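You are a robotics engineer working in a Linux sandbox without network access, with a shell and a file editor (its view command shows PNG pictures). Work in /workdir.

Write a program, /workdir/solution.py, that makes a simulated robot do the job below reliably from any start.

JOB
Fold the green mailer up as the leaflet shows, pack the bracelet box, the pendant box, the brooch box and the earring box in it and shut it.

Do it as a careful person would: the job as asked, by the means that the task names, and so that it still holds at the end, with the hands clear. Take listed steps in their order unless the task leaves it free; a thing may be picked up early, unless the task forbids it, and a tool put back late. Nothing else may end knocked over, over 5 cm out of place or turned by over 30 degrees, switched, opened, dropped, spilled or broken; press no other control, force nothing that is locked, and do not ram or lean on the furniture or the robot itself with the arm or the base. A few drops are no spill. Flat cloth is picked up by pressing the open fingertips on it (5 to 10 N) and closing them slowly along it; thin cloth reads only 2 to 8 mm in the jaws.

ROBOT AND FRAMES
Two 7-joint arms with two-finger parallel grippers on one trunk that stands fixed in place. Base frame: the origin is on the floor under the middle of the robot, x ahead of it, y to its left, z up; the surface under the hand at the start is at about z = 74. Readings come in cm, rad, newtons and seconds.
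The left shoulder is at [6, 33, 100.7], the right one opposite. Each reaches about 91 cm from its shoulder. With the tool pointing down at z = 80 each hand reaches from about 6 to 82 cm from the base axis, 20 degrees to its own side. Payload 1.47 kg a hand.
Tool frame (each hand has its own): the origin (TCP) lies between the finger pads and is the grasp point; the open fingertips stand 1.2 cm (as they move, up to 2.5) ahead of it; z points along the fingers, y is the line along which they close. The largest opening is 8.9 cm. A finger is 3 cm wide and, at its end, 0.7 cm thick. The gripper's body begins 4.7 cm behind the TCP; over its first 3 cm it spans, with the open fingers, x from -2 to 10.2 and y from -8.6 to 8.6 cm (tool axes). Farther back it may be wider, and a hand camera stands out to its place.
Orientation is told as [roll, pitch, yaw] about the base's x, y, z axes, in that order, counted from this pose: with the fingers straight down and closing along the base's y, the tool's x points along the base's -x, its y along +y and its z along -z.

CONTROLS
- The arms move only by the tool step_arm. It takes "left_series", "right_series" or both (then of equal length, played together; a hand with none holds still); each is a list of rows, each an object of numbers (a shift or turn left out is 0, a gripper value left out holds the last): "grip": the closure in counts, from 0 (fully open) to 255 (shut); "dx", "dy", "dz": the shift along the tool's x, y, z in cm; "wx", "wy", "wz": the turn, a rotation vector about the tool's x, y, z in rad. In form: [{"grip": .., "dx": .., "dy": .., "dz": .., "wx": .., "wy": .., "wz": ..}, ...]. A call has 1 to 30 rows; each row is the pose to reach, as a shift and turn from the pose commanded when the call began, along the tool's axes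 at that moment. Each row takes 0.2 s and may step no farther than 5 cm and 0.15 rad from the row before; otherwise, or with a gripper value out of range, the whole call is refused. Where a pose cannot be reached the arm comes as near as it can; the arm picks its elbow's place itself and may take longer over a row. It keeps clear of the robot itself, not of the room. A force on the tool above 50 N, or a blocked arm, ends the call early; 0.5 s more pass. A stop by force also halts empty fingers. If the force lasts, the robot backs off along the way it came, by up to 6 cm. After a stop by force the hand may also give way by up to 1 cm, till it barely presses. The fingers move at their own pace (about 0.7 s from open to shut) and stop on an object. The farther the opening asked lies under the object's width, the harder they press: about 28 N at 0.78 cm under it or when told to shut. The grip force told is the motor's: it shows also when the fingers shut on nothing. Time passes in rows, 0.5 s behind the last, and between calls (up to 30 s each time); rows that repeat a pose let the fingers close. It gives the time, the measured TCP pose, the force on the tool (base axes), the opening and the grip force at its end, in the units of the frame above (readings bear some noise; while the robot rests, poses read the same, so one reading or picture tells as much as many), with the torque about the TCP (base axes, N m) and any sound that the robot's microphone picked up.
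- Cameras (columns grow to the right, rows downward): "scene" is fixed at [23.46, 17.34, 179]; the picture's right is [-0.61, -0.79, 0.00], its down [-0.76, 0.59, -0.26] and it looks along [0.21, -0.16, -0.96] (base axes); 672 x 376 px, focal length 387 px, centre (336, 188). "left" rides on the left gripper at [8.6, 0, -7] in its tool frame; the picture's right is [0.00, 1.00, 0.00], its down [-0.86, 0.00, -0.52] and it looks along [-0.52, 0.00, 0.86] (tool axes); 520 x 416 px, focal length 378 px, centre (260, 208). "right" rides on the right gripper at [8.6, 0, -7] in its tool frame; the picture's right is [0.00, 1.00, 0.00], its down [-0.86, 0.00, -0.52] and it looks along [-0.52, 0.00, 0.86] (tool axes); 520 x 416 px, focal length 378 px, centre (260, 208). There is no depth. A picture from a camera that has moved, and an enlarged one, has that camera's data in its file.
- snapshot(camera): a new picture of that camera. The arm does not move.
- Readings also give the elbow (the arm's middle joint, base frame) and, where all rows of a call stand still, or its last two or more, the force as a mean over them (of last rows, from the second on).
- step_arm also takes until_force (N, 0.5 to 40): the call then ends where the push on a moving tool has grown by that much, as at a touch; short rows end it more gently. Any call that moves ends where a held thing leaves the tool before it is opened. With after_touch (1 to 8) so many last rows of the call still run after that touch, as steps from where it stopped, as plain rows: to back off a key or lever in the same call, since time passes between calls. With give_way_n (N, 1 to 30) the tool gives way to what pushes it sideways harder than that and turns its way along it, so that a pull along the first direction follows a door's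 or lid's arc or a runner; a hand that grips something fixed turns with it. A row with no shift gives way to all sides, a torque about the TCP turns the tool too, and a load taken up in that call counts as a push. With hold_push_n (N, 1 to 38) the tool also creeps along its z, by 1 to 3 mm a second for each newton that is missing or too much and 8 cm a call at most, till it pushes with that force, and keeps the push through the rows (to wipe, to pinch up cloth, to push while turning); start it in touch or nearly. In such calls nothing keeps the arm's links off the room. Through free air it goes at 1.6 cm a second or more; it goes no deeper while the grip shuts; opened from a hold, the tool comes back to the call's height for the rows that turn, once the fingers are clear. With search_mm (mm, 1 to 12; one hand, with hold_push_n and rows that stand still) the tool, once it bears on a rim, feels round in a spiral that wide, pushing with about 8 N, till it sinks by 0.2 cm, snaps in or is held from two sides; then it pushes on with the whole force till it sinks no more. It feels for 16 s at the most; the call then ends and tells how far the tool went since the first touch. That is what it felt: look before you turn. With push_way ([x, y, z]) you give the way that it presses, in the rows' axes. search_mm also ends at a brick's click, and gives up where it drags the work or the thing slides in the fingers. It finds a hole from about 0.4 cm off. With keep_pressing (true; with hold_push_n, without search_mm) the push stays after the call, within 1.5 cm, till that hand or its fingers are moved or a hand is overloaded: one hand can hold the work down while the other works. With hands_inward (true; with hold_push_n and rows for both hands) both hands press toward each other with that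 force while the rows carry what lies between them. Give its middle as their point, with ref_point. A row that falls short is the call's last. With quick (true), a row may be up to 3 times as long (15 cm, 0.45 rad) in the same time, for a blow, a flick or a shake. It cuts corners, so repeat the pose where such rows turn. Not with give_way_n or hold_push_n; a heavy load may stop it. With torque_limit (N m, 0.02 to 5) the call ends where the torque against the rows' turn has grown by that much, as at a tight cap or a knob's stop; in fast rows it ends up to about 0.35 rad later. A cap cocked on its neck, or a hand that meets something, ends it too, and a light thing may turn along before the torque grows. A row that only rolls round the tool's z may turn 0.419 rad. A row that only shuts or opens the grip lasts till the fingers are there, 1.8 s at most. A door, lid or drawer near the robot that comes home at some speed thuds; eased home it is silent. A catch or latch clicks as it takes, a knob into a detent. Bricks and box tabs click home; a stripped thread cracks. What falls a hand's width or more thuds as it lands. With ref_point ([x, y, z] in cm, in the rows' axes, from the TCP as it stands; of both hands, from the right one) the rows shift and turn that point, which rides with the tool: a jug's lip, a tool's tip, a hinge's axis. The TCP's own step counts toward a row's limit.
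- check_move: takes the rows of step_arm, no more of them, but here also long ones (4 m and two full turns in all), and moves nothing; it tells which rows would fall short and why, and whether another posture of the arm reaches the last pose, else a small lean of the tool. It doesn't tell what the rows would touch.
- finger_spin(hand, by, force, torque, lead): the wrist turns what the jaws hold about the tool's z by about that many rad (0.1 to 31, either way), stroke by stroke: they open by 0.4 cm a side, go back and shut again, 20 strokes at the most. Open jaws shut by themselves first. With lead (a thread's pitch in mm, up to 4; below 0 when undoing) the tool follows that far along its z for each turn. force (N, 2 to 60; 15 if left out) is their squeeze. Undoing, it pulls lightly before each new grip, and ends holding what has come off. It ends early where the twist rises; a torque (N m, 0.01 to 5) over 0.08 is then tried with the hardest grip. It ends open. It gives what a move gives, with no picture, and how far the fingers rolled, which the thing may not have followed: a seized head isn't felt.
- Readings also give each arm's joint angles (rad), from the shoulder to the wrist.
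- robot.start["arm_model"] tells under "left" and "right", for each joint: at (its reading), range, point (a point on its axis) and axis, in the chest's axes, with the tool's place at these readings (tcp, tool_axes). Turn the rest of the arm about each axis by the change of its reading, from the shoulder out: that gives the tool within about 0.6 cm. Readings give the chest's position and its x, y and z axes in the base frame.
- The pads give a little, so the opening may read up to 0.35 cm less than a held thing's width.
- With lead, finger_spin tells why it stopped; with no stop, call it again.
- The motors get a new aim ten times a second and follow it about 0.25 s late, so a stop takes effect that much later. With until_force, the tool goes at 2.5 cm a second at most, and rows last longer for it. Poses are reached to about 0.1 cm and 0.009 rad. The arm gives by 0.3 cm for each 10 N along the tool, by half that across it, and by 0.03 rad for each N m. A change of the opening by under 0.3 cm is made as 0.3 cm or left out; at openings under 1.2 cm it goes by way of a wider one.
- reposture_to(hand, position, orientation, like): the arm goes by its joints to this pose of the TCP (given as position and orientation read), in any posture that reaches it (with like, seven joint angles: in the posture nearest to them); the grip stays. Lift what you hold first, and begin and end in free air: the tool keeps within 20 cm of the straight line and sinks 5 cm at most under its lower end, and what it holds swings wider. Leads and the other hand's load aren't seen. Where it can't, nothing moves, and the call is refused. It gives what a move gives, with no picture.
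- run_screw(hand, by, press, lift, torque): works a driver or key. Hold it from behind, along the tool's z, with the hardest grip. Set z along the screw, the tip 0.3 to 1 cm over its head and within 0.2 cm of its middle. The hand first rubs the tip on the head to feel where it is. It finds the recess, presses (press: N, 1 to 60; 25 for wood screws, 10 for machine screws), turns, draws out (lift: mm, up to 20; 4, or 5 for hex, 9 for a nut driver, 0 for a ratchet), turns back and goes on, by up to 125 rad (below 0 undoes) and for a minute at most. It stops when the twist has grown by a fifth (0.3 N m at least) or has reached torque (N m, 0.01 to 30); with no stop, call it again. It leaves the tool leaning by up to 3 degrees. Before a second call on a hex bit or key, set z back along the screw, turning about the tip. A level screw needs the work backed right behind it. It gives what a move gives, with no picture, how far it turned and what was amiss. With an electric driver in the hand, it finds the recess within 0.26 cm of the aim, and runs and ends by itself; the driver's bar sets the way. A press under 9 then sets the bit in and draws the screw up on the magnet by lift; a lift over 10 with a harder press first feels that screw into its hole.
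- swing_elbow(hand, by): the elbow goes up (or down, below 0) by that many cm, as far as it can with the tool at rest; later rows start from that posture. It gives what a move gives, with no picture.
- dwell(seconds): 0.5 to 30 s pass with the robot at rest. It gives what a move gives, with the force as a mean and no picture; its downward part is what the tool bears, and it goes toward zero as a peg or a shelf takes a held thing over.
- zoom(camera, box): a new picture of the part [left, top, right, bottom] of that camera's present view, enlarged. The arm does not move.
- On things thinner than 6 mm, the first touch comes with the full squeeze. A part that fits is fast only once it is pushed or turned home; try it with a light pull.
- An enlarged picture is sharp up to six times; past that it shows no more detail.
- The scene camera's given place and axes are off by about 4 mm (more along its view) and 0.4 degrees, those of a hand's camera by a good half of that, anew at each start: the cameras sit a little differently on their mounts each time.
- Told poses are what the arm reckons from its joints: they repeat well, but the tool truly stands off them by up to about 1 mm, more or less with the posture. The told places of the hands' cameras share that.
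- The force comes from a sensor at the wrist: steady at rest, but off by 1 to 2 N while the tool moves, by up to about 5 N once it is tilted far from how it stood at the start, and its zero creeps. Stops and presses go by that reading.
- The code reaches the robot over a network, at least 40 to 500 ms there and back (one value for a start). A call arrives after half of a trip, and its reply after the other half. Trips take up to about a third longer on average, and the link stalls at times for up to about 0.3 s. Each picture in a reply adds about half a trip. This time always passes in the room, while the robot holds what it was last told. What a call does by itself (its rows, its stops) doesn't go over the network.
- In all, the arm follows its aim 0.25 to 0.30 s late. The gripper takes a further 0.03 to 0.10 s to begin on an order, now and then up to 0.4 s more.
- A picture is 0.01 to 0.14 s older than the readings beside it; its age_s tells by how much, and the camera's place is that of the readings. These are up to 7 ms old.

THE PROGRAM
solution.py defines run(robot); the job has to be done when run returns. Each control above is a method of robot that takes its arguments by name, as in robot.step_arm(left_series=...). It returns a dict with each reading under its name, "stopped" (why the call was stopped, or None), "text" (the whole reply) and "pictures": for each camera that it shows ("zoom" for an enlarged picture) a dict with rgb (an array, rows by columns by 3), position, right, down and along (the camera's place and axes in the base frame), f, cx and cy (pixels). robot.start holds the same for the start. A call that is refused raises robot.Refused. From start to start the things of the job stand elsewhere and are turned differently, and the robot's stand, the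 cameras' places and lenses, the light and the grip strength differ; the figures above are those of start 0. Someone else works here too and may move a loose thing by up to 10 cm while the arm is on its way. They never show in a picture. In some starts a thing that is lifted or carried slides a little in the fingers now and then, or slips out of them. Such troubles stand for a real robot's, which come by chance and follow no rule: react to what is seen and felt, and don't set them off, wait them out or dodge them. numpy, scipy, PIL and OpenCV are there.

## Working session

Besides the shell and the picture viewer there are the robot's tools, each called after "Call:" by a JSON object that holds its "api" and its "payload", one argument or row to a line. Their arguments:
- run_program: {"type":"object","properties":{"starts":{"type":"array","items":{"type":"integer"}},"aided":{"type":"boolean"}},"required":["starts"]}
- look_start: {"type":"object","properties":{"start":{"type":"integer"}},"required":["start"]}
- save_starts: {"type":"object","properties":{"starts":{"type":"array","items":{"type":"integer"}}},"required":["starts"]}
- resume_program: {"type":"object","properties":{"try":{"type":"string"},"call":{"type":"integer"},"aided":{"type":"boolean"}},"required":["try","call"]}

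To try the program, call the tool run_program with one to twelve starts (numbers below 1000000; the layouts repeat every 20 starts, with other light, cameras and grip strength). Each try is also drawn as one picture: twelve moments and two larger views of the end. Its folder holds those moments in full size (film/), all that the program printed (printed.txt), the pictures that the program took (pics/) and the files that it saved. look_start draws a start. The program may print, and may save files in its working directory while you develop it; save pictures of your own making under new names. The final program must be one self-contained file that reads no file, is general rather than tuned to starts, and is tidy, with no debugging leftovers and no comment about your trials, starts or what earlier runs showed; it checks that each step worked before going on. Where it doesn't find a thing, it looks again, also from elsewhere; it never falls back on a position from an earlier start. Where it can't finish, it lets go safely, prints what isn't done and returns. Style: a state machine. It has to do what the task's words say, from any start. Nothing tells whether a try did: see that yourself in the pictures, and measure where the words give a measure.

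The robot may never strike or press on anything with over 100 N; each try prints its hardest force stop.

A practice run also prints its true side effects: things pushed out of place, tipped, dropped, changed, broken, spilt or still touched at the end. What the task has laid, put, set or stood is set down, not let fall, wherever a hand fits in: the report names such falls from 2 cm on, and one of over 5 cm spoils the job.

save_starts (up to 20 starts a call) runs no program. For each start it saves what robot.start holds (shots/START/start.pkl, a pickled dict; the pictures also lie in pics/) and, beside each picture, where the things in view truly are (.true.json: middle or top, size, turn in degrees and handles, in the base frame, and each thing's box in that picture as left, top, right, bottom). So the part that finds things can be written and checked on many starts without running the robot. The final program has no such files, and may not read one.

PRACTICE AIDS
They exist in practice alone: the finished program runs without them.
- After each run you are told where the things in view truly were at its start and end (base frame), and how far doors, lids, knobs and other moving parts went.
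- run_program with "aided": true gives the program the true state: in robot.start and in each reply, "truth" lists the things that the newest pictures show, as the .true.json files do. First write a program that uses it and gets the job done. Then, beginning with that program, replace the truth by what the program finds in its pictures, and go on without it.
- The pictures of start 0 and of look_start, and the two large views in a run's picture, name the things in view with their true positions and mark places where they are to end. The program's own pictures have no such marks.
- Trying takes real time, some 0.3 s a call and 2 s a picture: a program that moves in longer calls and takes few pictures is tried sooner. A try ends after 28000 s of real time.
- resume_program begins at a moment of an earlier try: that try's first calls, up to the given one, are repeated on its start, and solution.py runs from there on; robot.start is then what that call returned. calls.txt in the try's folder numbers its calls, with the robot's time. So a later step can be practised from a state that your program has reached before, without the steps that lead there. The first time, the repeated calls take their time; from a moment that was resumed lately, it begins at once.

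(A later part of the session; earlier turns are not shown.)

```bash
cd /workdir && cat src/x_rake.py; cut -c1-220 runs/094_start123/log.txt | head -100
```

```text
_pack=Job.pack; TODO={'bracelet box':1,'brooch box':1,'earring box':1}
def pack(j):
    name=next(n for n in SLOTS if n not in j.done)
    if TODO.pop(name,0):
        j.look([]); b=j.box(name); m=j.folder.mailer
        if name[:3]=='bra':
            way=max(QUARTERS,key=lambda w: b.shifted(cos(w),sin(w)).origin[1])
            j.packer.push(b,[way],((-2.6,4),(-2.6,-0.5),(10,-0.5),(9,4)),m)
        elif name[:3]=='bro':
            prod=itertools.product
            itertools.product=lambda *a,**k: prod(*a[:2],(30,-30),(40,),a[4]) if len(a)==5 else prod(*a,**k)
            try: j.packer.rake(b,m)
            finally: itertools.product=prod
        else: j.packer.push(b,[max(QUARTERS,key=lambda w: b.shifted(cos(w),sin(w)).origin[0])],RAKING,m)
        j.sight.views(); t=TRUTH[name]; log('  PUSHED',name,b.origin,b.yaw,t['centre'],t['yaw'],t['tilt'])
        return State.PACK
    return _pack(j)
Job.pack=pack
RIGHT_WALL #309 t664
   seen [43.5 -3.5 -0.1] L0.91 err [ 0.   0.  -0.1] ba 89(89) fr 90(89) Ro 87(90) Rt 85(92) Ri 84(87) Lo 90(89)
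   seen [43.5 -3.5 -0.1] L0.92 err [ 0.  -0.  -0.1]
  PUSHED bracelet box [56.82 31.11 74.  ] 168.8518752428166 [59.0, 41.2, 74.8] 169.0 0
PACK #322 t692
   seen [43.5 -3.6 -0.1] L0.92 err [ 0.  -0.1 -0.1] li 0(-0)
   in False
   box bracelet box 5 !! STANDS [55.8 37.8 72.8] err [-3.2 -3.4 -6.2]
   marks -1.9 -1.9 -16.8 -1.9
   marks -1.9 -1.9
   marks -1.9 -1.9
   marks -1.9 -1.9
   marks -1.9 -16.8
   marks -1.9 -1.9
   marks -1.9 -16.8
   marks -1.9 -1.9
   marks -1.9 -1.9
   marks -1.9 -1.9
   marks -1.9 -1.9
   marks -1.9 -1.9
   marks -1.1 -1.1
   marks -1.1 -1.1
   marks -1.1 -1.1
   marks -1.1 -inf
   marks -1.1 -1.1
   marks -1.1 -inf
   marks -1.1 -1.1
   marks -1.1 -1.1
   marks -1.1 -1.1
   marks -1.1 -1.1
   marks -1.1 -1.1
   marks -3.4 -3.4
   marks -3.4 -3.4
   marks -3.4 -3.4
   marks -3.4 -18.7
   marks -3.4 -3.4
   marks -3.4 -18.7
   marks -3.4 -3.4
   marks -3.4 -3.4
   marks -3.4 -3.4
   marks -3.4 -3.4
   marks -3.4 -3.4
   put bra [59. 41.] [13.28 36.39  0.8 ] -18
PACK #340 t766
   seen [43.5 -3.6 -0.1] L0.92 err [ 0.  -0.1 -0.1] li 0(-0)
   in False
   put bra [57. 33.] [-1.64  0.05  1.1 ] 0
PACK #361 t801
   seen [43.1 -3.7 -0.3] L0.92 err [ 0.  -0.1 -0.3] li 0(-0)
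   in True
PACK #364 t801
   seen [43.1 -3.6 -0.2] L0.93 err [ 0.  -0.  -0.2] li 0(-0)
   put pen [ 27. -39.] [4.28 0.05 1.1 ] 0
PACK #384 t843
   seen [44.2 -3.7 -0.3] L0.92 err [ 0.1 -0.1 -0.3] li 0(-0)
   in True
   seen [44.2 -3.7 -0.3] L0.92 err [ 0.1 -0.1 -0.3]
  PUSHED brooch box [ 46.01 -37.15  74.  ] 107.92248357911434 [43.7, -29.1, 74.8] 104.0 0
PACK #396 t864
   seen [44.2 -3.6 -0.3] L0.92 err [ 0.1 -0.  -0.3] li 0(-0)
   in False
   put bro [ 44. -29.] [-1.36 -3.16  2.8 ] 0
PACK #414 t900
   seen [44.2 -3.6 -0.3] L0.92 err [-0.  -0.  -0.3] li 0(-0)
   in True
   seen [44.2 -3.6 -0.3] L0.92 err [-0.  -0.  -0.3]
  PUSHED earring box [39.52 28.61 74.  ] 26.63671581614832 [45.9, 31.7, 74.8] -63.0 0
PACK #426 t923
   seen [44.2 -3.6 -0.2] L0.92 err [-0.  -0.  -0.2] li 0(-0)
   in False
   put ear [46. 32.] [-1.31  3.34  2.8 ] 0
PACK #444 t961
   seen [44.2 -3.7 -0.2] L0.92 err [ 0.  -0.1 -0.2] li 0(-0)
   in True
END #447 t961 real 296 cpu 44 fr=89.4 ba=89.4 Lfe~89.5 Lbe~89.5 Lo=89.3 Lt=87.6 Li~91.7 Rfe=89.5 Rbe=89.5 Ro=89.5 Rt=92.1 Ri=87.2
```

```bash
cd /workdir && cat src/p3_sight.py
```

```text
# ----------------------------------------------------------------------------- seeing

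# Colours are told as log(red / green), log(blue / green) and log(green), each less that of the table's wood.
# Each entry is a colour and how far a pixel may lie from it.
COLOURS = {
    "wood": ((0.0, 0.0, -0.15), (0.07, 0.085, 0.65)),
    "bracelet box": ((-0.12, 0.30, -1.65), (0.22, 0.26, 0.9)),
    "pendant box": ((-0.08, 0.15, -0.1), (0.09, 0.09, 0.8)),
    "brooch box": ((0.26, 0.88, -1.2), (0.25, 0.42, 1.0)),
    "earring box": ((0.28, 0.37, -0.5), (0.18, 0.2, 0.9)),
}
LENS_PRIOR = {"scene": np.repeat((0.4, 0.007), 3), "left": np.repeat((0.2, 0.0035), 3), "right": np.repeat((0.2, 0.0035), 3)}
PIXEL_WEIGHT = 0.2


class Camera:
    """What is learnt about one camera: its error of place and aim, and how it shows wood."""

    def __init__(self, name):
        self.name, self.error, self.wood = name, np.zeros(6), None

    def wood_in(self, colours):
        guess, reach = (vec(0.15, -0.3), 0.13) if self.wood is None else (self.wood[:2], 0.05)
        for _ in range(3):
            wood = colours[(np.abs(colours[..., :2] - guess) < reach).all(2) & (colours[..., 2] > 4.2)]
            if len(wood) < 3000:
                return vec(*guess, 5.0) if self.wood is None else self.wood
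            guess, reach = np.median(wood[:, :2], 0), 0.06
        self.wood = vec(*guess, np.median(wood[:, 2]))
        return self.wood


class View:
    """One picture, with the means to tell where a point falls in it."""

    def __init__(self, camera, picture, rig):
        self.camera, self.place = camera, np.array(picture["position"], float)
        self.axes = np.column_stack([picture[k] for k in ("right", "down", "along")])
        self.f, self.centre = float(picture["f"]), vec(picture["cx"], picture["cy"]) - 0.5
        light = np.log(cv2.GaussianBlur(np.asarray(picture["rgb"], np.float32), (0, 0), 0.7) + 6)
        colours = np.dstack([light[..., 0] - light[..., 1], light[..., 2] - light[..., 1], light[..., 1]])
        self.colours = (colours - camera.wood_in(colours)).astype(np.float32)
        self.shares, self.levels = {}, {}
        self.clear = 1 - cv2.dilate(self.robot_mask(rig), np.ones((7, 7))).astype(np.float32)

    def robot_mask(self, rig):
        mask = np.zeros(self.colours.shape[:2], np.uint8)
        for hand, arm in rig.arms.items():
            pose = rig.pose(hand)
            for corners in pose.p + HandShape.at(pose.grip).corners @ pose.axes.T:
                if ((corners - self.place) @ self.axes[:, 2]).min() > 2:
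                    cv2.fillConvexPoly(mask, cv2.convexHull(self.project(corners).astype(np.int32)), 1)
            for centre, radius in zip(arm.balls(rig.joints(hand))[:ARM_BALLS], BALL_RADII):
                depth = (centre - self.place) @ self.axes[:, 2]
                if depth > 2 * radius:
                    cv2.circle(mask, tuple(map(int, self.project(centre))), int(self.f * radius / depth), 1, -1)
        return mask

    def share(self, name):
        """For each pixel, from 0 to 1, how much it looks like a thing."""
        if name not in self.shares:
            if name == "mailer":
                share = (-self.colours[..., 0] - 0.45 * np.maximum(self.colours[..., 1], 0) - 0.04) / 0.36
            else:
                colour, reach = COLOURS[name]
                share = 1.75 - 1.25 * np.linalg.norm((self.colours - colour) / reach, axis=2)
            self.shares[name] = np.clip(share, 0, 1).astype(np.float32)
        return self.shares[name]

    def eye(self):
        return self.place + self.axes @ self.camera.error[:3]

    def project(self, points):
        local = (points - self.eye()) @ self.axes @ from_rotvec(self.camera.error[3:])
        return np.clip(self.centre + self.f * local[..., :2] / np.maximum(local[..., 2:], 0.1), -9000, 9000)

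    def at(self, image, points):
        """The values of an image at a grid of points of the room; 0 outside of it."""
        return cv2.remap(image, self.project(points).astype(np.float32), None, cv2.INTER_LINEAR)

    def sample(self, name, points):
        """How much a grid of points looks like a thing; 0 where it is not in sight."""
        return self.at(self.share(name) * self.clear, points)

    def shrunk(self, image, shrink):
        size = (self.clear.shape[1] // shrink, self.clear.shape[0] // shrink)
        return cv2.GaussianBlur(cv2.resize(image, size, interpolation=cv2.INTER_AREA), (0, 0), 1.0)

    def level(self, name, shrink):
        """What is seen of a thing, and each pixel's weight: little where something else may hide it, and none on
        patches that do not adjoin the table, such as the leaflet's drawings."""
        if (name, shrink) not in self.levels:
            other = (np.max([self.share(n) for n in (name, "wood", "mailer")], axis=0) < 0.2).astype(np.uint8)
            other = cv2.dilate(cv2.morphologyEx(other, cv2.MORPH_OPEN, np.ones((7, 7))), np.ones((5, 5)))
            patches, _ = ndimage.label(1 - other)
            on_table = np.isin(patches, np.unique(patches[cv2.erode(self.share("wood"), np.ones((5, 5))) > 0.3]))
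            trust = self.clear * np.where(other, 0.3, on_table).astype(np.float32)
            self.levels[name, shrink] = self.shrunk(self.share(name), shrink), self.shrunk(trust, shrink)
        return self.levels[name, shrink]

    def drawn(self, sheets, shrink):
        """A thing's outline as this view would show it."""
        canvas, eye = np.zeros(2 * (np.array(self.clear.shape) // shrink), np.uint8), self.eye()
        scale = vec(*canvas.shape[::-1]) / self.clear.shape[::-1]
        for rim, half in sheets:
            pixels = (self.project(rim + half * np.sign((eye - rim[0]) @ half)) + 0.5) * scale - 0.5
            cv2.fillPoly(canvas, [np.round(pixels * 16).astype(np.int32)], 255, cv2.LINE_AA, 4)
        return self.shrunk(canvas.astype(np.float32) / 255, shrink)

    def misfit(self, name, sheets, shrink):
        """A thing as it would look, less what is seen. An even swelling of the outline does not count."""
        seen, trust = self.level(name, shrink)
        drawn = sure = self.drawn(sheets, shrink)
        if name in BOX_SIZES:  # only its top is sure to show in its colour
            sure = self.drawn(sheets[:1], shrink)
            drawn = np.clip(seen, sure, drawn)
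        misfit, rim = ((drawn - seen) * trust).ravel(), (sure * (1 - sure) * trust).ravel()
        return misfit - rim * np.clip(rim @ misfit / (rim @ rim + 1e-3), -1.5, 1.5)


def misfit_of(thing, views, shrink=4):
    sheets = thing.sheets()
    return sum(float(np.square(view.misfit(thing.name, sheets, shrink)).sum()) for view in views)


def likeness(thing, views):
    """From 0 to 1: how much shows in the thing's colour of a box's top, or of the mailer around what it may hold."""
    filled, whole = 0.0, 3.0
    for view in views:
        seen, trust = view.level(thing.name, 2)
        drawn = view.drawn(thing.sheets()[:1 if thing.name in BOX_SIZES else None], 2)
        if thing.name not in BOX_SIZES:
            trust = trust * (1 - view.drawn(thing.block(vec(10, 12), 3.7), 2))
        filled, whole = filled + float((np.minimum(drawn, seen) * trust).sum()), whole + float((drawn * trust).sum())
    return filled / whole


def fit(thing, views, creases=(), cameras=(), shrinks=(4, 2, 1)):
    """Fits a thing's place, the angles of some creases and the errors of some cameras to the views."""
    own = 3 + len(creases)
    first = np.concatenate([(*thing.origin[:2], thing.yaw), [thing.folds[c] for c in creases], np.zeros(6 * len(cameras))])
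    values = np.concatenate([first[:own], *[camera.error for camera in cameras]])
    spread = np.concatenate([(5, 5, 20), [25] * len(creases), *[LENS_PRIOR[camera.name] for camera in cameras]])
    steps = np.concatenate([(0.06, 0.06, 0.25 if thing.folds else 1.2), [1.0] * len(creases),
                            *[np.repeat((0.06, 0.0015), 3)] * len(cameras)])

    def made(values):
        for k, camera in enumerate(cameras):
            camera.error = values[own + 6 * k:own + 6 * k + 6]
        return thing.placed(*values[:3], zip(creases, values[3:own]))

    def misfit(view, values, sheets):
        made(values)
        return view.misfit(thing.name, sheets, shrink) * PIXEL_WEIGHT

    for shrink in shrinks:
        nudges = np.diag(steps * shrink)
        for _ in range(8):
            normal, slope, sheets = np.diag(spread ** -2.0), (values - first) / spread ** 2, made(values).sheets()
            nudged = {(k, way): made(values + way * nudges[k]).sheets() for k in range(own) for way in (1, -1)}
            for view in views:
                used = list(range(own))
                if view.camera in cameras:
                    used += list(own + 6 * cameras.index(view.camera) + np.arange(6))
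                change = np.array([sum(misfit(view, values + way * nudges[k], nudged.get((k, way), sheets))
                                       * float(way / 2 / nudges[k, k]) for way in (1, -1)) for k in used])
                normal[np.ix_(used, used)] += change @ change.T
                slope[used] += change @ misfit(view, values, sheets)
            move = -np.linalg.solve(normal, slope)
            values = values + move
            if np.abs(move / steps).max() < 0.3 * shrink:
                break
    return made(values)


def search_creases(mailer, views, groups):
    """Folds each group of creases all the way round and keeps the angle that looks best; in doubt, the one it had."""
    for group in groups:
        was = mailer.folds[group[0]]
        others = [mailer.folded(dict.fromkeys(group, angle)) for angle in range(-48 if group[0] in EARS else 0, 103, 6)]
        mailer = min([mailer, *others], key=lambda other: misfit_of(other, views) + abs(other.folds[group[0]] - was) / 30)
    return mailer


def search_place(thing, views):
    """Walks a thing in ever smaller steps toward where it looks best."""
    least = misfit_of(thing, views, 8)
    for step in (6, 3, 1.5):
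        while True:
            others = [thing.placed(*(vec(*thing.origin[:2], thing.yaw) + way * (step, step, 3 * step)))
                      for way in np.vstack([np.eye(3), -np.eye(3)])]
            misfits = [misfit_of(other, views, 8) for other in others]
            if min(misfits) >= least:
                break
            least, thing = min(misfits), others[int(np.argmin(misfits))]
    return thing


class TableMap:
    """The table from above, in cells of half a centimetre."""

    PITCH, CORNER, SHAPE = 0.5, vec(10, -65), (170, 250)

    def __init__(self):
        self.cells = self.CORNER + self.PITCH * np.stack(np.indices(self.SHAPE), -1)
        self.bare = self.free = np.ones(self.SHAPE, bool)

    def level(self, height):
        return np.dstack([self.cells, np.full(self.SHAPE, height)])

    def seen(self, name, views, height):
        return np.max([view.sample(name, self.level(height)) for view in views], axis=0)

    def note(self, views, things):
        """Marks as free where a view shows bare wood or a thing of the job, unless most views show something else."""
        sheets, points = [sheet for thing in things for sheet in thing.sheets()], self.level(TABLE + 1.2)
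        other, seen = np.zeros(self.SHAPE), np.zeros(self.SHAPE)
        for view in views:
            sure = view.clear * (cv2.dilate(view.drawn(sheets, 1), np.ones((5, 5))) < 0.05)
            other, seen = other + view.at(sure * (1 - view.share("wood")), points), seen + view.at(sure, points)
        wood = ndimage.binary_opening(self.seen("wood", views, TABLE) > 0.5)
        self.bare = ndimage.binary_closing(wood | self.under(things, 1.5))
        self.free = self.bare & ~ndimage.binary_opening(other > 0.55 * np.maximum(seen, 1), np.ones((1, 2)))

    def tall(self):
        """The cells that may hold something tall: wide patches that are not bare, away from the front edge."""
        wide = self.room(self.room(~self.bare) < 5) <= 5
        return wide & (self.cells[..., 0] > self.free_stretch(14)[0] + 12)

    def under(self, things, margin):
        """The cells under some things and within a margin of them."""
        return self.room(~self.cover([rim for thing in things for rim, _ in thing.sheets()])) <= margin

    def room(self, cells):
        """How far each of some cells lies from the nearest other one."""
        return ndimage.distance_transform_edt(cells) * self.PITCH

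    def at(self, cells, points):
        index = np.clip(np.round((points[:, :2] - self.CORNER) / self.PITCH).astype(int), 0, np.array(self.SHAPE) - 1)
        return cells[tuple(index.T)]

    def free_stretch(self, half_width):
        """From which x to which the table is free straight ahead of the robot."""
        rows, _ = ndimage.label(self.bare[:, np.abs(self.cells[0, :, 1]) <= half_width].mean(1) > 0.93)
        xs = self.cells[rows == 1 + np.bincount(rows, minlength=2)[1:].argmax(), 0, 0]
        if not len(xs):
            raise Trouble("there is no free room on the table")
        return xs[0], xs[-1]

    def left_edge(self):
        """How far the table reaches to the left, where a wall stands."""
        return self.cells[0, self.bare.sum(0) * self.PITCH > 30, 1].max(initial=0.0)

    def cover(self, rims, corner=None, shape=None):
        """The cells under some polygons."""
        cells = np.zeros(shape or self.SHAPE, np.uint8)
        for rim in rims:
            pixels = (np.asarray(rim)[:, :2] - (self.CORNER if corner is None else corner)) / self.PITCH
            cv2.fillPoly(cells, [np.round(pixels[:, ::-1] * 16).astype(np.int32)], 1, cv2.LINE_8, 4)
        return cells > 0

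    def find(self, thing, views, yaws):
        """A flat thing where its outline is best filled with its colour and lined with the ground; or None."""
        height = thing.origin[2] + thing.height
        own, wood, card = (self.seen(name, views, height) for name in (thing.name, "wood", "mailer"))
        evidence, best = own - np.maximum(wood, card - own), (0.45, None)
        for yaw in yaws:
            rims = [sheet[0] for sheet in thing.placed(0, 0, yaw).sheets()]
            reach = int(np.abs(np.vstack(rims)[:, :2]).max() / self.PITCH) + 6
            inside = self.cover(rims, -self.PITCH * vec(reach, reach), (2 * reach + 1,) * 2)
            core, ring = ndimage.binary_erosion(inside), ndimage.binary_dilation(inside, iterations=3) & ~inside
            marks = np.minimum(*[cv2.filter2D(evidence * sign, -1, (part / part.sum()).astype(np.float32),
                                              borderType=cv2.BORDER_CONSTANT) for sign, part in ((1, core), (-1, ring))])
            marks *= self.bare
            if marks.max() > best[0]:
                best = marks.max(), thing.placed(*self.cells[np.unravel_index(marks.argmax(), self.SHAPE)], yaw)
        return best[1]


class Sight:
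    """Finds the things of the job in the cameras' pictures."""

    # Places (x, y) and rolls of the left hand from which it looks about; the right hand's are their mirror images.
    OUTLOOKS = ((50, 24, 180), (44, 24, 0), (56, 32, 0), (42, 38, 180), (54, 14, 0))

    def __init__(self, rig):
        self.rig, self.table = rig, TableMap()
        self.cameras = {name: Camera(name) for name in LENS_PRIOR}
        self.latest, self.latest_reply = {}, None

    def views(self, *names):
        """The cameras' views; a picture is only taken anew once the robot has moved."""
        if self.latest_reply is not self.rig.reply:
            self.latest, self.latest_reply = {}, self.rig.reply
        for name in sorted(set(names or self.cameras) - set(self.latest)):
            self.latest[name] = View(self.cameras[name], self.rig.picture(name), self.rig)
        return [self.latest[name] for name in names or self.cameras]

    def views_from(self, outlook, hands=HANDS):
        views, (x, y, roll) = [], outlook
        for hand in hands:
            courses = self.rig.courses(hand, [Pose((x, y * SIDE[hand], TABLE + 34), rot_z(roll) @ TOOL_DOWN, OPEN)])
            if courses and max(course.mark for course in courses) > -0.3:
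                self.rig.reposture(hand, max(courses, key=lambda course: course.mark).start)
                views += self.views(hand)
                self.rig.reposture(hand, self.rig.rest[hand])
        return views

    def survey(self, outlooks):
        """Finds the flat mailer, learns the cameras' errors from it and maps the free table."""
        self.table = TableMap()
        for camera in self.cameras.values():
            camera.error = np.zeros(6)
        views = sum(map(self.views_from, self.OUTLOOKS[:outlooks]), []) + self.views()
        blank = self.table.find(Mailer(0, 0, 0), views, range(-180, 180, 6))
        if blank is None:
            raise Trouble("the flat mailer is not to be seen")
        blank = fit(fit(blank, views, shrinks=(4, 2)), views, cameras=list(self.cameras.values()), shrinks=(2, 1))
        if likeness(blank, views) < 0.92:
            raise Trouble("the pictures do not agree on where the mailer lies")
        boxes = {name: self.box_in(name, views) for name in BOX_SIZES}
        self.table.note(views, [blank, *filter(None, boxes.values())])
        return blank, boxes

    def box_in(self, name, views, edges=()):
        """A box as it lies flat or, if that looks clearly better, stands on one of some edges; or None."""
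        boxes = [self.table.find(box, views, range(0, 180, 10)) for box in (Box(name), *map(Box(name).on_edge, edges))]
        boxes = [fit(box, [view for view in views if likeness(box, [view]) > 0.4], shrinks=(2, 1)) for box in boxes if box]
        return min(boxes, key=lambda box: misfit_of(box, views) + 20 * box.stands, default=None)

    def find_box(self, name):
        """Looks for a box from where the hands are, then from elsewhere; seen aslant, a flat box may seem to stand."""
        views = self.views()
        box = self.box_in(name, views, (0, 1))
        for outlook in self.OUTLOOKS:
            if box is None or box.stands:
                views += self.views_from(outlook)
                box = self.box_in(name, views, (0, 1))
        if box is None:
            raise Trouble(f"the {name} is not to be seen")
        return box

    def find_mailer(self, guess, groups, from_above=False):
        """The mailer, with the angles of some groups of creases measured anew."""
        views = self.views_from((guess.origin[0] - 3, -guess.origin[1], 0), ["right"]) if from_above else []
        views, creases = views + self.views(), list(dict.fromkeys(itertools.chain(*groups)))
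        for outlook in (None, *self.OUTLOOKS[:2]):
            views += self.views_from(outlook) if outlook else []
            fits = [fit(search_creases(start, views, groups), views, creases) for start in {guess, search_place(guess, views)}]
            mailer = min(fits, key=lambda other: misfit_of(other, views))
            if likeness(mailer, views) > 0.84:
                return mailer
        raise Trouble("the mailer does not look as it should")

    def confirm(self, mailer, busy):
        """Makes sure, while one hand is busy, that the mailer still lies where it was seen."""
        found = fit(mailer, self.views("scene", HAND[-SIDE[busy]]), shrinks=(8, 4))
        if np.linalg.norm(found.origin - mailer.origin) > 0.7 or abs(found.yaw - mailer.yaw) > 2.5:
            raise Trouble("the mailer has moved")

    def in_tray(self, name, mailer):
        """Whether a box shows inside the tray."""
        grid = np.stack(np.meshgrid(np.arange(-5.25, 5.5, 0.5), np.arange(-8.25, 8.5, 0.5), [2.8]), -1)[:, :, 0]
        areas = [view.sample(name, mailer.world(grid)).sum() / 4 for view in self.views()]
        return np.median(areas) > 0.36 * math.prod(BOX_SIZES[name])
```

```bash
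cd /workdir && cat src/dev.py; cat sheet.py; cat off.py; ls runs/094_start123; ls runs/094_start123/pics | head -80
```

```text
np.set_printoptions(precision=2, suppress=True, linewidth=200)
import pickle, time, traceback, base64, zlib
LOG=open('log.txt','w'); TX=open('texts.txt','w'); TR=open('trace.txt','w')
def log(*a): print(*a,file=LOG,flush=True); print(*a,file=TR,flush=True)
def trace(*a): print(*a,file=TR,flush=True)
TRUTH={}; FRESH=set(); JOB=[]; NCALL=[0]; RESUME=None; STOP_AT=None; PICS=[]
def note(r):
    new={t['name']:t for t in r.get('truth',[]) or []}
    TRUTH.update(new)
    if 'green mailer' not in new: return
    FRESH.clear(); FRESH.update(new)
    ax=rot_z(new['green mailer']['yaw']+90); c=np.array(new['green mailer']['centre'])
    flat=c[2]<74.35
    def put(k,v):
        if tname(k) not in new and flat: TRUTH[tname(k)]={'now':v}; FRESH.add(tname(k))
    def up(k,end):
        a=np.array(new[tname(k)]['axis'])@ax*k[1]*end; return math.degrees(math.atan2(a[2],end*a[0]))
    for s in (1,-1):
        for w,end in (('front',-1),('back',1)):
            if tname((w+' ear',s)) in new: put(w,up((w+' ear',s),end))
        if tname(('top',s)) in new:
            p=(np.array(new[tname(('top',s))]['pivot'])-c)@ax; put(('outer',s),math.degrees(math.atan2(p[2],s*p[1]-9.83)))
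    for s in (1,-1):
        if tname(('wing',s)) in new and tname('back') in TRUTH: put('lid',wrap(up(('wing',s),1)-TRUTH[tname('back')]['now']))
NAMES={'base':'base','front':'front wall','back':'back wall','lid':'lid','tuck':'tuck flap','front ear':'front ear','back ear':'back ear','outer':'outer wall','top':'wall top','inner':'inner wall','wing':'lid wing'}
def tname(k): return 'green mailer '+(NAMES[k] if isinstance(k,str) else HAND[k[1]]+' '+NAMES[k[0]])
def tfolds(): return {k:TRUTH[tname(k)]['now'] for k in PANELS if k!='base' and tname(k) in TRUTH}
def short(k): return k[:2] if isinstance(k,str) else HAND[k[1]][0].upper()+''.join(w[0] for w in k[0].split())
def ang(least=1.5): return ' '.join('%s%s%.1f'%(short(k),'=' if tname(k) in FRESH else '~',v) for k,v in tfolds().items() if abs(v)>least)
def tmailer():
    t=TRUTH['green mailer']; return Mailer(t['centre'][0],t['centre'][1],wrap(t['yaw']+90)).folded(tfolds())

class Proxy:
    def __init__(s,r):
        s.r=r; s.Refused=r.Refused; s.start=r.start
        if not r.start.get('arm_model'): s.start=dict(r.start); s.start['arm_model']=RESUME['arms']
    def __getattr__(s,name):
        def f(**a):
            NCALL[0]+=1; old={n:t['centre'] for n,t in TRUTH.items() if n in (*BOX_SIZES,'green mailer')}
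            r=getattr(s.r,name)(**a); note(r); print('#',NCALL[0],name,r['text'],file=TX,flush=True)
            if name=='snapshot':
                PICS.append(dict(n=NCALL[0],cam=a['camera'],pic={k:np.array(v) for k,v in dict(r['pictures'][a['camera']]).items()},reply={k:v for k,v in JOB[0].rig.reply.items() if k.startswith(('left_','right_'))})); del PICS[:-9]
                return r
            j=JOB[0]; j.rig.reply=r; m=j.folder.mailer or Mailer(0,0,0)
            for h in HANDS:
                if h+'_series' in a or a.get('hand')==h:
                    p=j.rig.pose(h); t=TRUTH.get('green mailer')
                    trace('   #%d'%NCALL[0],name[:4],h[0],len(a.get(h+'_series',[])),m.local(p.point(pad_edge(p.grip,0))),'F',np.round(j.rig.force(h)@m.axes,1),'w%.2f'%j.rig.width(h),
                          *['%s=%g'%(k[:5],v) for k,v in a.items() if k in('hold_push_n','until_force')],*(['|',m.local(t['centre']),'%.0f'%wrap(t['yaw']+90-m.yaw),ang()] if t else []))
            for l in r['text'].split('\n'):
                if 'out of reach' in l: log('   SHORT #%d'%NCALL[0],l[40:160])
                if 'leant' in l: log('   LEANT #%d'%NCALL[0],l[-70:])
                if l.startswith('heard'): log('   #%d'%NCALL[0],l)
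            if r.get('stopped') and not ('until_force' in a and 'limit' not in r['stopped']): (trace if 'left the tool' in r['stopped'] and not j.packer.holder else log)('   STOP #%d'%NCALL[0],r['stopped'][:90])
            for n,c in old.items():
                d=np.linalg.norm(np.array(TRUTH[n]['centre'])-c)
                if d>1.5: trace('   MOVED #%d'%NCALL[0],n,c,TRUTH[n]['centre'])
            return r
        return f
def thing_state(t): return t and (t.name,*t.origin,t.yaw,dict(t.folds))
def thing_from(s): return s and (Mailer(s[1],s[2],s[4]).folded(s[5]) if s[0]=='mailer' else Box(s[0],s[1:4],s[4]))
def job_state(j,name):
    return dict(state=name,n=NCALL[0],arms=j.robot.start['arm_model'],mailer=thing_state(j.folder.mailer),boxes={n:thing_state(b) for n,b in j.packer.boxes.items()},
        cams={n:(c.error,c.wood) for n,c in j.sight.cameras.items()},free=np.packbits(j.sight.table.free),bare=np.packbits(j.sight.table.bare),turns={k:v for k,v in j.turns.items() if not isinstance(k,State)},done=set(j.done),overfold=dict(j.overfold),places=[thing_state(j.flat_place),thing_state(j.bench)])
def restore(j,s):
    NCALL[0]=s['n']; j.folder.mailer=thing_from(s['mailer']); j.packer.boxes={n:thing_from(b) for n,b in s['boxes'].items()}
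    for n,c in j.sight.cameras.items(): c.error,c.wood=s['cams'][n]
    j.sight.table.free=np.unpackbits(s['free'])[:170*250].reshape(170,250)>0; j.sight.table.bare=np.unpackbits(s.get('bare',s['free']))[:170*250].reshape(170,250)>0; j.turns.update(s.get('turns',{})); j.done=s['done']; j.overfold=s['overfold']; j.flat_place,j.bench=map(thing_from,s['places']); j.rig.room_width['left']=max(48.5,j.sight.table.left_edge())
STATES={}
class Halt(BaseException): pass
def wrap_state(name):
    f=getattr(Job,name)
    def g(j):
        STATES[NCALL[0]]=job_state(j,name); pickle.dump(STATES,open('states.pkl','wb'))
        if STOP_AT==name: raise Halt()
        log('%s #%d t%.0f'%(name.upper(),NCALL[0],j.rig.reply['time_s']))
        try: return f(j)
        except Exception as e:
            log('  !!',repr(e)[:150],'#%d'%NCALL[0]); pickle.dump(PICS,open('pics_%d.pkl'%NCALL[0],'wb'))
            if not isinstance(e,Trouble): log(traceback.format_exc()[-700:])
            raise
    setattr(Job,name,g)
for _s in list(State)[:-1]: wrap_state(_s.name.lower())
def after(cls,name,show):
    f=getattr(cls,name)
    def g(*a,**k):
        r=f(*a,**k); show(r,*a); return r
    setattr(cls,name,g)
def show_mailer(m,sight,guess=None,groups=(),above=0):
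    t=TRUTH.get('green mailer'); T=tfolds()
    log('   seen',np.round(vec(*m.origin[:2],m.yaw),1),'L%.2f'%likeness(m,list(sight.latest.values())),*(['err',np.round(vec(*(m.origin[:2]-t['centre'][:2]),wrap(m.yaw-t['yaw']-90)),1)] if t else []),
        *['%s %.0f%s'%(short(k),m.folds[k],'(%.0f)'%T[k] if tname(k) in FRESH else '') for k in dict.fromkeys(itertools.chain(*groups))])
    trace('   truth',ang())
    if KEEP: pickle.dump(PICS[-4 if above else -3:],open('look_%d.pkl'%NCALL[0],'wb'))
KEEP=False
after(Sight,'find_mailer',show_mailer); after(Sight,'survey',lambda r,s,n: (show_mailer(r[0],s),log('   stretch',s.table.free_stretch(14))))
def show_box(b,s,name,views,e=0):
    t=TRUTH.get(name); (log if b and b.stands else trace)('   box',name,len(views),b and b.stands and '!! STANDS' or '',b and np.round(vec(*b.origin[:2],b.yaw),1),*(['err',np.round(vec(*(b.origin[:2]-t['centre'][:2]),wrap(b.yaw-t['yaw'],90)),1)] if t and b else []))
after(Sight,'box_in',show_box)
after(Packer,'slide_in_hand',lambda r,*a: trace('   slide',r)); after(Sight,'in_tray',lambda r,s,n,m: log('   in',r))
def show_put(r,p,box,*a):
    t=TRUTH.get(box.name); m=JOB[0].folder.mailer
    log('   put',box.name[:3],np.round(box.origin[:2]),*([m.local(t['centre']),'%.0f'%wrap(t['yaw']-m.yaw,90)] if t else []))
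after(Packer,"pack_box",show_put); after(Packer,'shift_box',show_put)
_likeness=likeness
def likeness(t,v):
    import sys; r=_likeness(t,v); n=sys._getframe(1).f_code.co_name
    if n in ('pick','slide_in_hand'): trace('   like',n,t.name[:3],'%.2f'%r)
    return r
_choose=Rig.choose
def choose(rig,options,paths_of,*a):
    marks=[]; plan=rig.plan
    def p(paths): r=plan(paths); marks.append(round(r[0],1)); return r
    rig.plan=p
    try: r=_choose(rig,options,paths_of,*a); return r
    finally:
        del rig.plan
        if marks: (log if max(marks)<0.1 else trace)('   marks',*marks)
Rig.choose=choose
def run(robot):
    note(robot.start); t0=time.time(); j=Job(Proxy(robot)); j.robot=j.rig.robot; JOB.append(j)
    try:
        if RESUME: restore(j,RESUME); j.run(State[RESUME['state'].upper().replace('TUCK','LID_FLAPS')])
        else: j.run()
    except Halt: pass
    log('END #%d t%.0f real %.0f cpu %.0f'%(NCALL[0],j.rig.reply['time_s'],time.time()-t0,time.process_time()),ang())
import sys,glob,os
from PIL import Image, ImageDraw
d='/workdir/runs/'+sys.argv[1]+'/pics/'; a,b=int(sys.argv[2]),int(sys.argv[3]); flt=sys.argv[4] if len(sys.argv)>4 else ''
F=[f for f in sorted(glob.glob(d+'*.png')) if a<=int(os.path.basename(f)[:3])<=b and flt in os.path.basename(f)]
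W=5; w,h=(380,304) if flt!='scene' else (380,213)
M=Image.new('RGB',(w*W,h*((len(F)+W-1)//W)))
for i,f in enumerate(F):
    im=Image.open(f).convert('RGB'); im.thumbnail((w,h),Image.LANCZOS); ImageDraw.Draw(im).text((3,3),os.path.basename(f),fill=(255,0,0)); M.paste(im,((i%W)*w,(i//W)*h))
M.save(sys.argv[5] if len(sys.argv)>5 else '/tmp/a.png')
exec(open('/workdir/viz.py').read())
import glob
exec(''.join(open(f).read() for f in sorted(glob.glob('/workdir/src/p[2-7]_*.py'))))
np.set_printoptions(precision=2, suppress=True, linewidth=200)
class FR:
    Refused=KeyError
    def __init__(s,i): s.start=load(i)
def rig_of(i): return Rig(FR(i))
def hh(a,b): return min(hand_gap(a,hand_points(b)),hand_gap(b,hand_points(a)))
def thing_from(s): return s and (Mailer(s[1],s[2],s[4]).folded(s[5]) if s[0]=='mailer' else Box(s[0],s[1:4],s[4]))
def job_of(run,n=None):
    d=glob.glob('/workdir/runs/'+(run[:-1] if run[-1]=='/' else run+'*'))[0]; S=pickle.load(open(d+'/states.pkl','rb')); s=S[max(k for k in S if n is None or k<=n)]
    r=FR(int(d.split('start')[1])%20); r.start['arm_model']=s['arms']; j=Job(r); j.dir=d
    j.folder.mailer=thing_from(s['mailer']); j.packer.boxes={n:thing_from(b) for n,b in s['boxes'].items()}
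    for n,c in j.sight.cameras.items(): c.error,c.wood=s['cams'][n]
    j.sight.table.free=np.unpackbits(s['free'])[:170*250].reshape(170,250)>0; j.sight.table.bare=np.unpackbits(s.get('bare',s['free']))[:170*250].reshape(170,250)>0; j.done=s['done']; j.overfold=s['overfold']; j.flat_place,j.bench=map(thing_from,s['places'])
    for h in HANDS: j.rig.reply[h+'_joint angles']=list(j.rig.rest[h])
    return j
def views_from_file(j,name):
    V=[]; keep=j.rig.reply
    for d in pickle.load(open(j.dir+'/'+name,'rb')):
        j.rig.reply=d['reply']; v=View(j.sight.cameras[d['cam']],d['pic'],j.rig); v.rgb=d['pic']['rgb']; v.n=d['n']; V.append(v)
    j.rig.reply=keep
    return V
def overlay(v,thing,size=(520,416)):
    im=v.rgb.copy()
    for rim,_ in thing.sheets(): cv2.polylines(im,[np.round(v.project(rim)*16).astype(np.int32)],True,(255,0,0),1,cv2.LINE_AA,4)
    return cv2.resize(im,size)
Job.robot=property(lambda s: s.rig.robot)
calls.txt
film
film.png
log.txt
pics
printed.txt
solution.py
states.pkl
texts.txt
trace.txt
358_left.json
358_left.png
359_right.json
359_right.png
360_scene.json
360_scene.png
368_left.json
368_left.png
369_right.json
369_right.png
370_scene.json
370_scene.png
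372_left.json
372_left.png
375_right.json
375_right.png
378_left.json
378_left.png
381_right.json
381_right.png
390_left.json
390_left.png
391_right.json
391_right.png
392_scene.json
392_scene.png
396_left.json
396_left.png
398_left.json
398_left.png
402_left.json
402_left.png
403_right.json
403_right.png
404_scene.json
404_scene.png
411_left.json
411_left.png
412_right.json
412_right.png
413_scene.json
413_scene.png
417_right.json
417_right.png
419_right.json
419_right.png
424_left.json
424_left.png
425_scene.json
425_scene.png
434_left.json
434_left.png
435_right.json
435_right.png
436_scene.json
436_scene.png
443_left.json
443_left.png
444_right.json
444_right.png
445_scene.json
445_scene.png
449_right.json
449_right.png
451_right.json
451_right.png
455_right.json
455_right.png
456_left.json
456_left.png
457_scene.json
457_scene.png
464_left.json
464_left.png
465_right.json
465_right.png
466_scene.json
466_scene.png
473_left.json
473_left.png
```

```bash
cd /workdir && python3 sheet.py 094_start123 368 404 && grep -v "marks" runs/094_start123/trace.txt | cut -c1-170 | sed -n 1,70p
```

```text
RIGHT_WALL #309 t664
   seen [43.5 -3.5 -0.1] L0.91 err [ 0.   0.  -0.1] ba 89(89) fr 90(89) Ro 87(90) Rt 85(92) Ri 84(87) Lo 90(89)
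   truth fr=89.4 ba=89.4 Lo=89.3 Lt=87.6 Rfe=89.5 Rbe=89.5 Ro=89.5 Rt=92.1 Ri=87.2
   seen [43.5 -3.5 -0.1] L0.92 err [ 0.  -0.  -0.1]
   truth fr=89.4 ba=89.4 Lo=89.3 Lt=87.6 Rfe=89.5 Rbe=89.5 Ro=89.5 Rt=92.1 Ri=87.2
   #313 repo l 0 [12.26 29.45 26.1 ] F [-0.5  1.6 -1.6] w8.87 | [-0.03  0.04  0.1 ] 0 fr=89.4 ba=89.4 Lo=89.3 Lt=87.6 Rfe=89.5 Rbe=89.5 Ro=89.5 Rt=92.1 Ri=87.2
   #314 step l 8 [12.29 30.08  5.66] F [-0.7  1.9 -1.4] w0.00 | [-0.03  0.04  0.1 ] 0 fr=89.4 ba=89.4 Lfe=89.5 Lbe=89.5 Lo=89.5 Lt=87.6 Li=91.7 Rfe~89.5 Rbe~89.5 Ro=89.3 
   #315 step l 21 [13.35 35.35  1.15] F [-0.6  1.5 -1.3] w0.00 until=9 | [-0.03  0.04  0.1 ] 0 fr=89.4 ba=89.4 Lfe=89.5 Lbe=89.5 Lo=89.5 Lt=87.6 Li=91.7 Rfe~89.5 Rbe~89.5
   MOVED #315 bracelet box [57.0, 31.0, 74.8] [57.6, 34.1, 74.8]
   #316 step l 21 [14.6  41.85  3.85] F [-0.6  1.9 -1.6] w0.00 until=9 | [-0.03  0.04  0.1 ] 0 fr=89.4 ba=89.4 Lfe~89.5 Lbe=89.5 Lo~89.5 Lt~87.6 Li~91.7 Rfe=89.5 Rbe=89.5
   MOVED #316 bracelet box [57.6, 34.1, 74.8] [59.0, 41.2, 74.8]
   #317 step l 4 [14.61 41.41  5.64] F [-0.6  1.8 -1.7] w0.00 until=9 | [-0.03  0.04  0.1 ] 0 fr=89.4 ba=89.4 Lfe~89.5 Lbe=89.5 Lo~89.5 Lt~87.6 Li~91.7 Rfe=89.5 Rbe=89.5 
   #318 step l 6 [14.38 40.69 26.08] F [-0.5  1.6 -1.9] w8.87 | [-0.03  0.04  0.1 ] 0 fr=89.5 ba=89.4 Lfe~89.5 Lbe~89.5 Lo~89.5 Lt~87.6 Li~91.7 Rfe=89.5 Rbe=89.5 Ro=89.5 
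   #319 repo l 0 [-1.63 32.57 27.83] F [0.1 0.3 0.2] w8.87 | [-0.03  0.04  0.1 ] 0 fr=89.4 ba=89.4 Lfe~89.5 Lbe~89.5 Lo=89.3 Lt=87.6 Li~91.7 Rfe=89.5 Rbe=89.5 Ro=89.5 Rt=
  PUSHED bracelet box [56.82 31.11 74.  ] 168.8518752428166 [59.0, 41.2, 74.8] 169.0 0
PACK #322 t692
   seen [43.5 -3.6 -0.1] L0.92 err [ 0.  -0.1 -0.1] li 0(-0)
   truth fr=89.4 ba=89.4 Lfe~89.5 Lbe~89.5 Lo=89.5 Lt=87.6 Li~91.7 Rfe=89.5 Rbe=89.5 Ro=89.5 Rt=92.1 Ri=87.2
   in False
   box bracelet box 3  None
   #323 repo l 0 [ 6.41 27.56 32.83] F [-0.1  0.1  0.2] w8.87 | [-0.05  0.06  0.1 ] 0 fr=89.4 ba=89.4 Lfe~89.5 Lbe=89.5 Lo=89.3 Lt=87.6 Li~91.7 Rfe=89.5 Rbe=89.5 Ro=89.5 
   #325 repo l 0 [-1.59 32.58 27.79] F [ 0.  -0.1  0.4] w8.87 | [-0.05  0.06  0.1 ] 0 fr=89.4 ba~89.4 Lfe=89.5 Lbe~89.5 Lo=89.5 Lt=87.6 Li~91.7 Rfe~89.5 Rbe~89.5 Ro=89.5 
   #326 repo r 0 [  6.54 -20.43  32.76] F [0.2 0.4 0.1] w8.87 | [-0.05  0.06  0.1 ] 0 fr=89.4 ba~89.4 Lfe=89.5 Lbe~89.5 Lo=89.5 Lt=87.6 Li~91.7 Rfe~89.5 Rbe~89.5 Ro=89.5 
   #328 repo r 0 [ -1.48 -25.43  27.77] F [-0.5  0.3 -0.3] w8.87 | [-0.05  0.06  0.1 ] 0 fr~89.4 ba~89.4 Lfe~89.5 Lbe~89.5 Lo=89.5 Lt=87.6 Li=91.7 Rfe~89.5 Rbe~89.5 Ro=89
   box bracelet box 5 !! STANDS [55.8 37.8 72.8] err [-3.2 -3.4 -6.2]
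   #329 repo l 0 [ 0.36 27.55 32.77] F [0.1 0.  0.3] w8.87 | [-0.05  0.06  0.1 ] 0 fr~89.4 ba~89.4 Lfe~89.5 Lbe~89.5 Lo=89.5 Lt=87.6 Li=91.7 Rfe~89.5 Rbe~89.5 Ro=89.5 Rt=
   #331 repo l 0 [-1.57 32.54 27.8 ] F [-0.2 -0.1  0.2] w8.87 | [-0.05  0.06  0.1 ] 0 fr~89.4 ba~89.4 Lfe~89.5 Lbe~89.5 Lo=89.5 Lt=87.6 Li=91.7 Rfe~89.5 Rbe~89.5 Ro=89.5 
   #332 repo r 0 [  0.52 -20.44  32.83] F [-0.1 -0.1 -0.7] w8.87 | [-0.05  0.06  0.1 ] 0 fr~89.4 ba~89.4 Lfe~89.5 Lbe~89.5 Lo=89.5 Lt=87.6 Li=91.7 Rfe~89.5 Rbe~89.5 Ro=89
   #334 repo r 0 [ -1.51 -25.44  27.78] F [-0.   0.4 -0.1] w8.87 | [-0.05  0.06  0.1 ] 0 fr=89.5 ba~89.2 Lfe~89.5 Lbe~89.5 Lo=89.5 Lt=87.6 Li~91.7 Rfe~89.5 Rbe~89.5 Ro=89
   box bracelet box 7  [ 59.   41.1 168.4] err [ 0.  -0.1 -0.6]
   #335 repo l 0 [16.81 48.38 26.2 ] F [-1.2  1.8  0.3] w8.87 | [-0.05  0.06  0.1 ] 0 fr=89.5 ba=89.2 Lfe~89.5 Lbe~89.5 Lo~89.5 Lt~87.6 Li~91.7 Rfe~89.5 Rbe~89.5 Ro=89.5 
   #336 step l 8 [16.26 49.21  5.65] F [-1.   1.8  0.2] w0.00 | [-0.05  0.06  0.1 ] 0 fr=89.5 ba=89.2 Lfe~89.5 Lbe~89.5 Lo~89.5 Lt~87.6 Li~91.7 Rfe~89.5 Rbe~89.5 Ro=89.5 
   #337 step l 21 [15.2  44.02  1.22] F [-0.7  1.9  0.9] w0.00 until=9 | [-0.05  0.06  0.1 ] 0 fr=89.5 ba~89.2 Lfe~89.5 Lbe~89.5 Lo=89.5 Lt=87.6 Li~91.7 Rfe~89.5 Rbe~89.5
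   MOVED #337 bracelet box [59.0, 41.2, 74.8] [57.9, 36.4, 74.8]
   #338 step l 18 [14.71 41.27  5.68] F [-1.1  1.8  0.2] w0.00 until=9 | [-0.05  0.06  0.1 ] 0 fr=89.5 ba~89.2 Lfe~89.5 Lbe~89.5 Lo=89.5 Lt=87.6 Li~91.7 Rfe~89.5 Rbe~89.5
   MOVED #338 bracelet box [57.9, 36.4, 74.8] [56.9, 32.8, 74.8]
   #339 step l 6 [15.12 40.46 26.25] F [-1.   1.9  0.2] w8.87 | [-0.05  0.06  0.1 ] 0 fr=89.5 ba=89.2 Lfe~89.5 Lbe~89.5 Lo=89.3 Lt=87.6 Li~91.7 Rfe~89.5 Rbe~89.5 Ro=89.5 
   #340 repo l 0 [-1.65 32.57 27.68] F [0.2 0.1 0.1] w8.87 | [-0.05  0.06  0.1 ] 0 fr=89.5 ba~89.2 Lfe~89.5 Lbe~89.5 Lo=89.5 Lt=87.6 Li~91.7 Rfe~89.5 Rbe~89.5 Ro=89.5 Rt=
   put bra [59. 41.] [13.28 36.39  0.8 ] -18
PACK #340 t766
   seen [43.5 -3.6 -0.1] L0.92 err [ 0.  -0.1 -0.1] li 0(-0)
   truth fr=89.4 ba=89.4 Lfe~89.5 Lbe~89.5 Lo=89.3 Lt=87.6 Li~91.7 Rfe=89.5 Rbe=89.5 Ro=89.5 Rt=92.1 Ri=87.2
   in False
   box bracelet box 3  [ 56.8  32.8 161.5] err [-0.1  0.  -0.5]
   #344 repo l 0 [13.27 36.39 25.77] F [ 0.  -0.2 -0.1] w8.87 | [-0.04  0.05  0.1 ] 0 fr=89.4 ba=89.4 Lfe~89.5 Lbe~89.5 Lo=89.3 Lt=87.6 Li~91.7 Rfe=89.5 Rbe=89.5 Ro=89.5 
   #345 step l 6 [13.21 36.41 14.77] F [0.2 0.1 0.1] w8.87 | [-0.04  0.05  0.1 ] 0 fr=89.4 ba=89.4 Lfe~89.5 Lbe=89.5 Lo=89.3 Lt=87.6 Li~91.7 Rfe=89.5 Rbe=89.5 Ro=89.5 Rt=
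   #346 step l 2 [13.25 36.34  9.83] F [ 0.6 -0.5 -0.1] w8.87 | [-0.04  0.05  0.1 ] 0 fr=89.4 ba=89.4 Lfe~89.5 Lbe=89.5 Lo=89.5 Lt=87.6 Li~91.7 Rfe=89.5 Rbe~89.5 Ro=89.5 
   box bracelet box 1  [ 57.   32.8 161.9] err [ 0.1  0.  -0.1]
   #348 step l 4 [13.46 36.37  3.5 ] F [ 0.6 -0.6  0.2] w6.09 | [-0.04  0.05  0.1 ] 0 fr=89.4 ba=89.4 Lfe=89.5 Lbe=89.5 Lo=89.3 Lt=87.6 Li=91.7 Rfe~89.5 Rbe~89.5 Ro=89.5 
   like pick bra 0.95
   #350 step l 5 [13.43 36.39  1.01] F [ 0.2 -0.3  0.4] w6.09 until=5 | [-0.04  0.05  0.1 ] 0 fr=89.4 ba=89.4 Lfe=89.5 Lbe=89.5 Lo=89.3 Lt=87.6 Li=91.7 Rfe~89.5 Rbe~89.5 
   #351 step l 2 [13.39 36.39  0.62] F [ 0.3 -0.3  0.4] w3.92 | [-0.04  0.05  0.1 ] 0 fr=89.4 ba=89.4 Lfe=89.5 Lbe=89.5 Lo=89.3 Lt=87.6 Li=91.7 Rfe~89.5 Rbe~89.5 Ro=89.5 
   #352 step l 20 [-2.01 23.94  5.14] F [ 0.  -0.4 -0.2] w3.92 | [-0.04  0.05  0.1 ] 0 fr=89.5 ba=89.2 Lfe=89.5 Lbe=89.5 Lo=89.3 Lt=87.6 Li=91.7 Rfe~89.5 Rbe~89.5 Ro~89.5
   MOVED #352 bracelet box [56.9, 32.8, 74.9] [41.6, 20.4, 79.4]
   like slide_in_hand bra 0.95
   slide [-0. -0.  0.]
   #356 step l 12 [-1.46 -0.03  9.09] F [ 0.3  0.1 -0.3] w3.92 | [-0.04  0.05  0.1 ] 0 fr=89.5 ba=89.2 Lfe=89.5 Lbe~89.5 Lo=89.3 Lt=87.6 Li=91.7 Rfe~89.5 Rbe~89.5 Ro=89.5
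   MOVED #356 bracelet box [41.6, 20.4, 79.4] [42.0, -3.6, 83.3]
   #357 step l 17 [-1.38 -0.07  1.1 ] F [ 0.6 -0.3  0.2] w3.92 until=6 | [-0.14 -0.05  0.1 ] 0 fr=89.4 ba=89.3 Lfe=89.5 Lbe=89.5 Lo=90.3 Lt=87.6 Li=91.7 Rfe~89.5 Rbe~89.5
   MOVED #357 bracelet box [42.0, -3.6, 83.3] [42.1, -3.6, 75.3]
   #358 step l 1 [-1.49 -0.03  1.17] F [ 0.5 -0.5  0.8] w4.47 | [-0.44 -0.05  0.1 ] 0 fr=89.4 ba=89.3 Lfe=89.5 Lbe=89.5 Lo=89.3 Lt=87.6 Li=91.7 Rfe~89.5 Rbe~89.5 Ro=89.5 
   #359 step l 5 [-1.52 -0.09  8.12] F [ 0.2 -0.1 -0.4] w4.47 | [-0.44 -0.05  0.1 ] 0 fr=89.4 ba=89.3 Lfe=89.5 Lbe~89.5 Lo=89.3 Lt=87.6 Li=91.7 Rfe~89.5 Rbe~89.5 Ro=89.5 
   #360 step l 6 [-1.59 -0.16 25.81] F [ 0.1 -0.2  0. ] w8.84 | [-0.44 -0.05  0.1 ] 0 fr=89.4 ba=89.3 Lfe~89.5 Lbe~89.5 Lo=89.3 Lt=87.6 Li=91.7 Rfe~89.5 Rbe~89.5 Ro=89.3 
   #361 repo l 0 [-1.57 32.56 27.75] F [ 0.3 -0.2  0.2] w8.84 | [-0.44 -0.05  0.1 ] 0 fr=89.4 ba~89.3 Lfe=89.5 Lbe~89.5 Lo=89.3 Lt=87.6 Li=91.7 Rfe~89.5 Rbe~89.5 Ro=89.5 
   put bra [57. 33.] [-1.64  0.05  1.1 ] 0
PACK #361 t801
   seen [43.1 -3.7 -0.3] L0.92 err [ 0.  -0.1 -0.3] li 0(-0)
   truth fr=89.4 ba=89.4 Lfe~89.5 Lbe~89.5 Lo=89.3 Lt=87.6 Li~91.7 Rfe=89.5 Rbe=89.5 Ro=89.5 Rt=92.1 Ri=87.2
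   in True
PACK #364 t801
```

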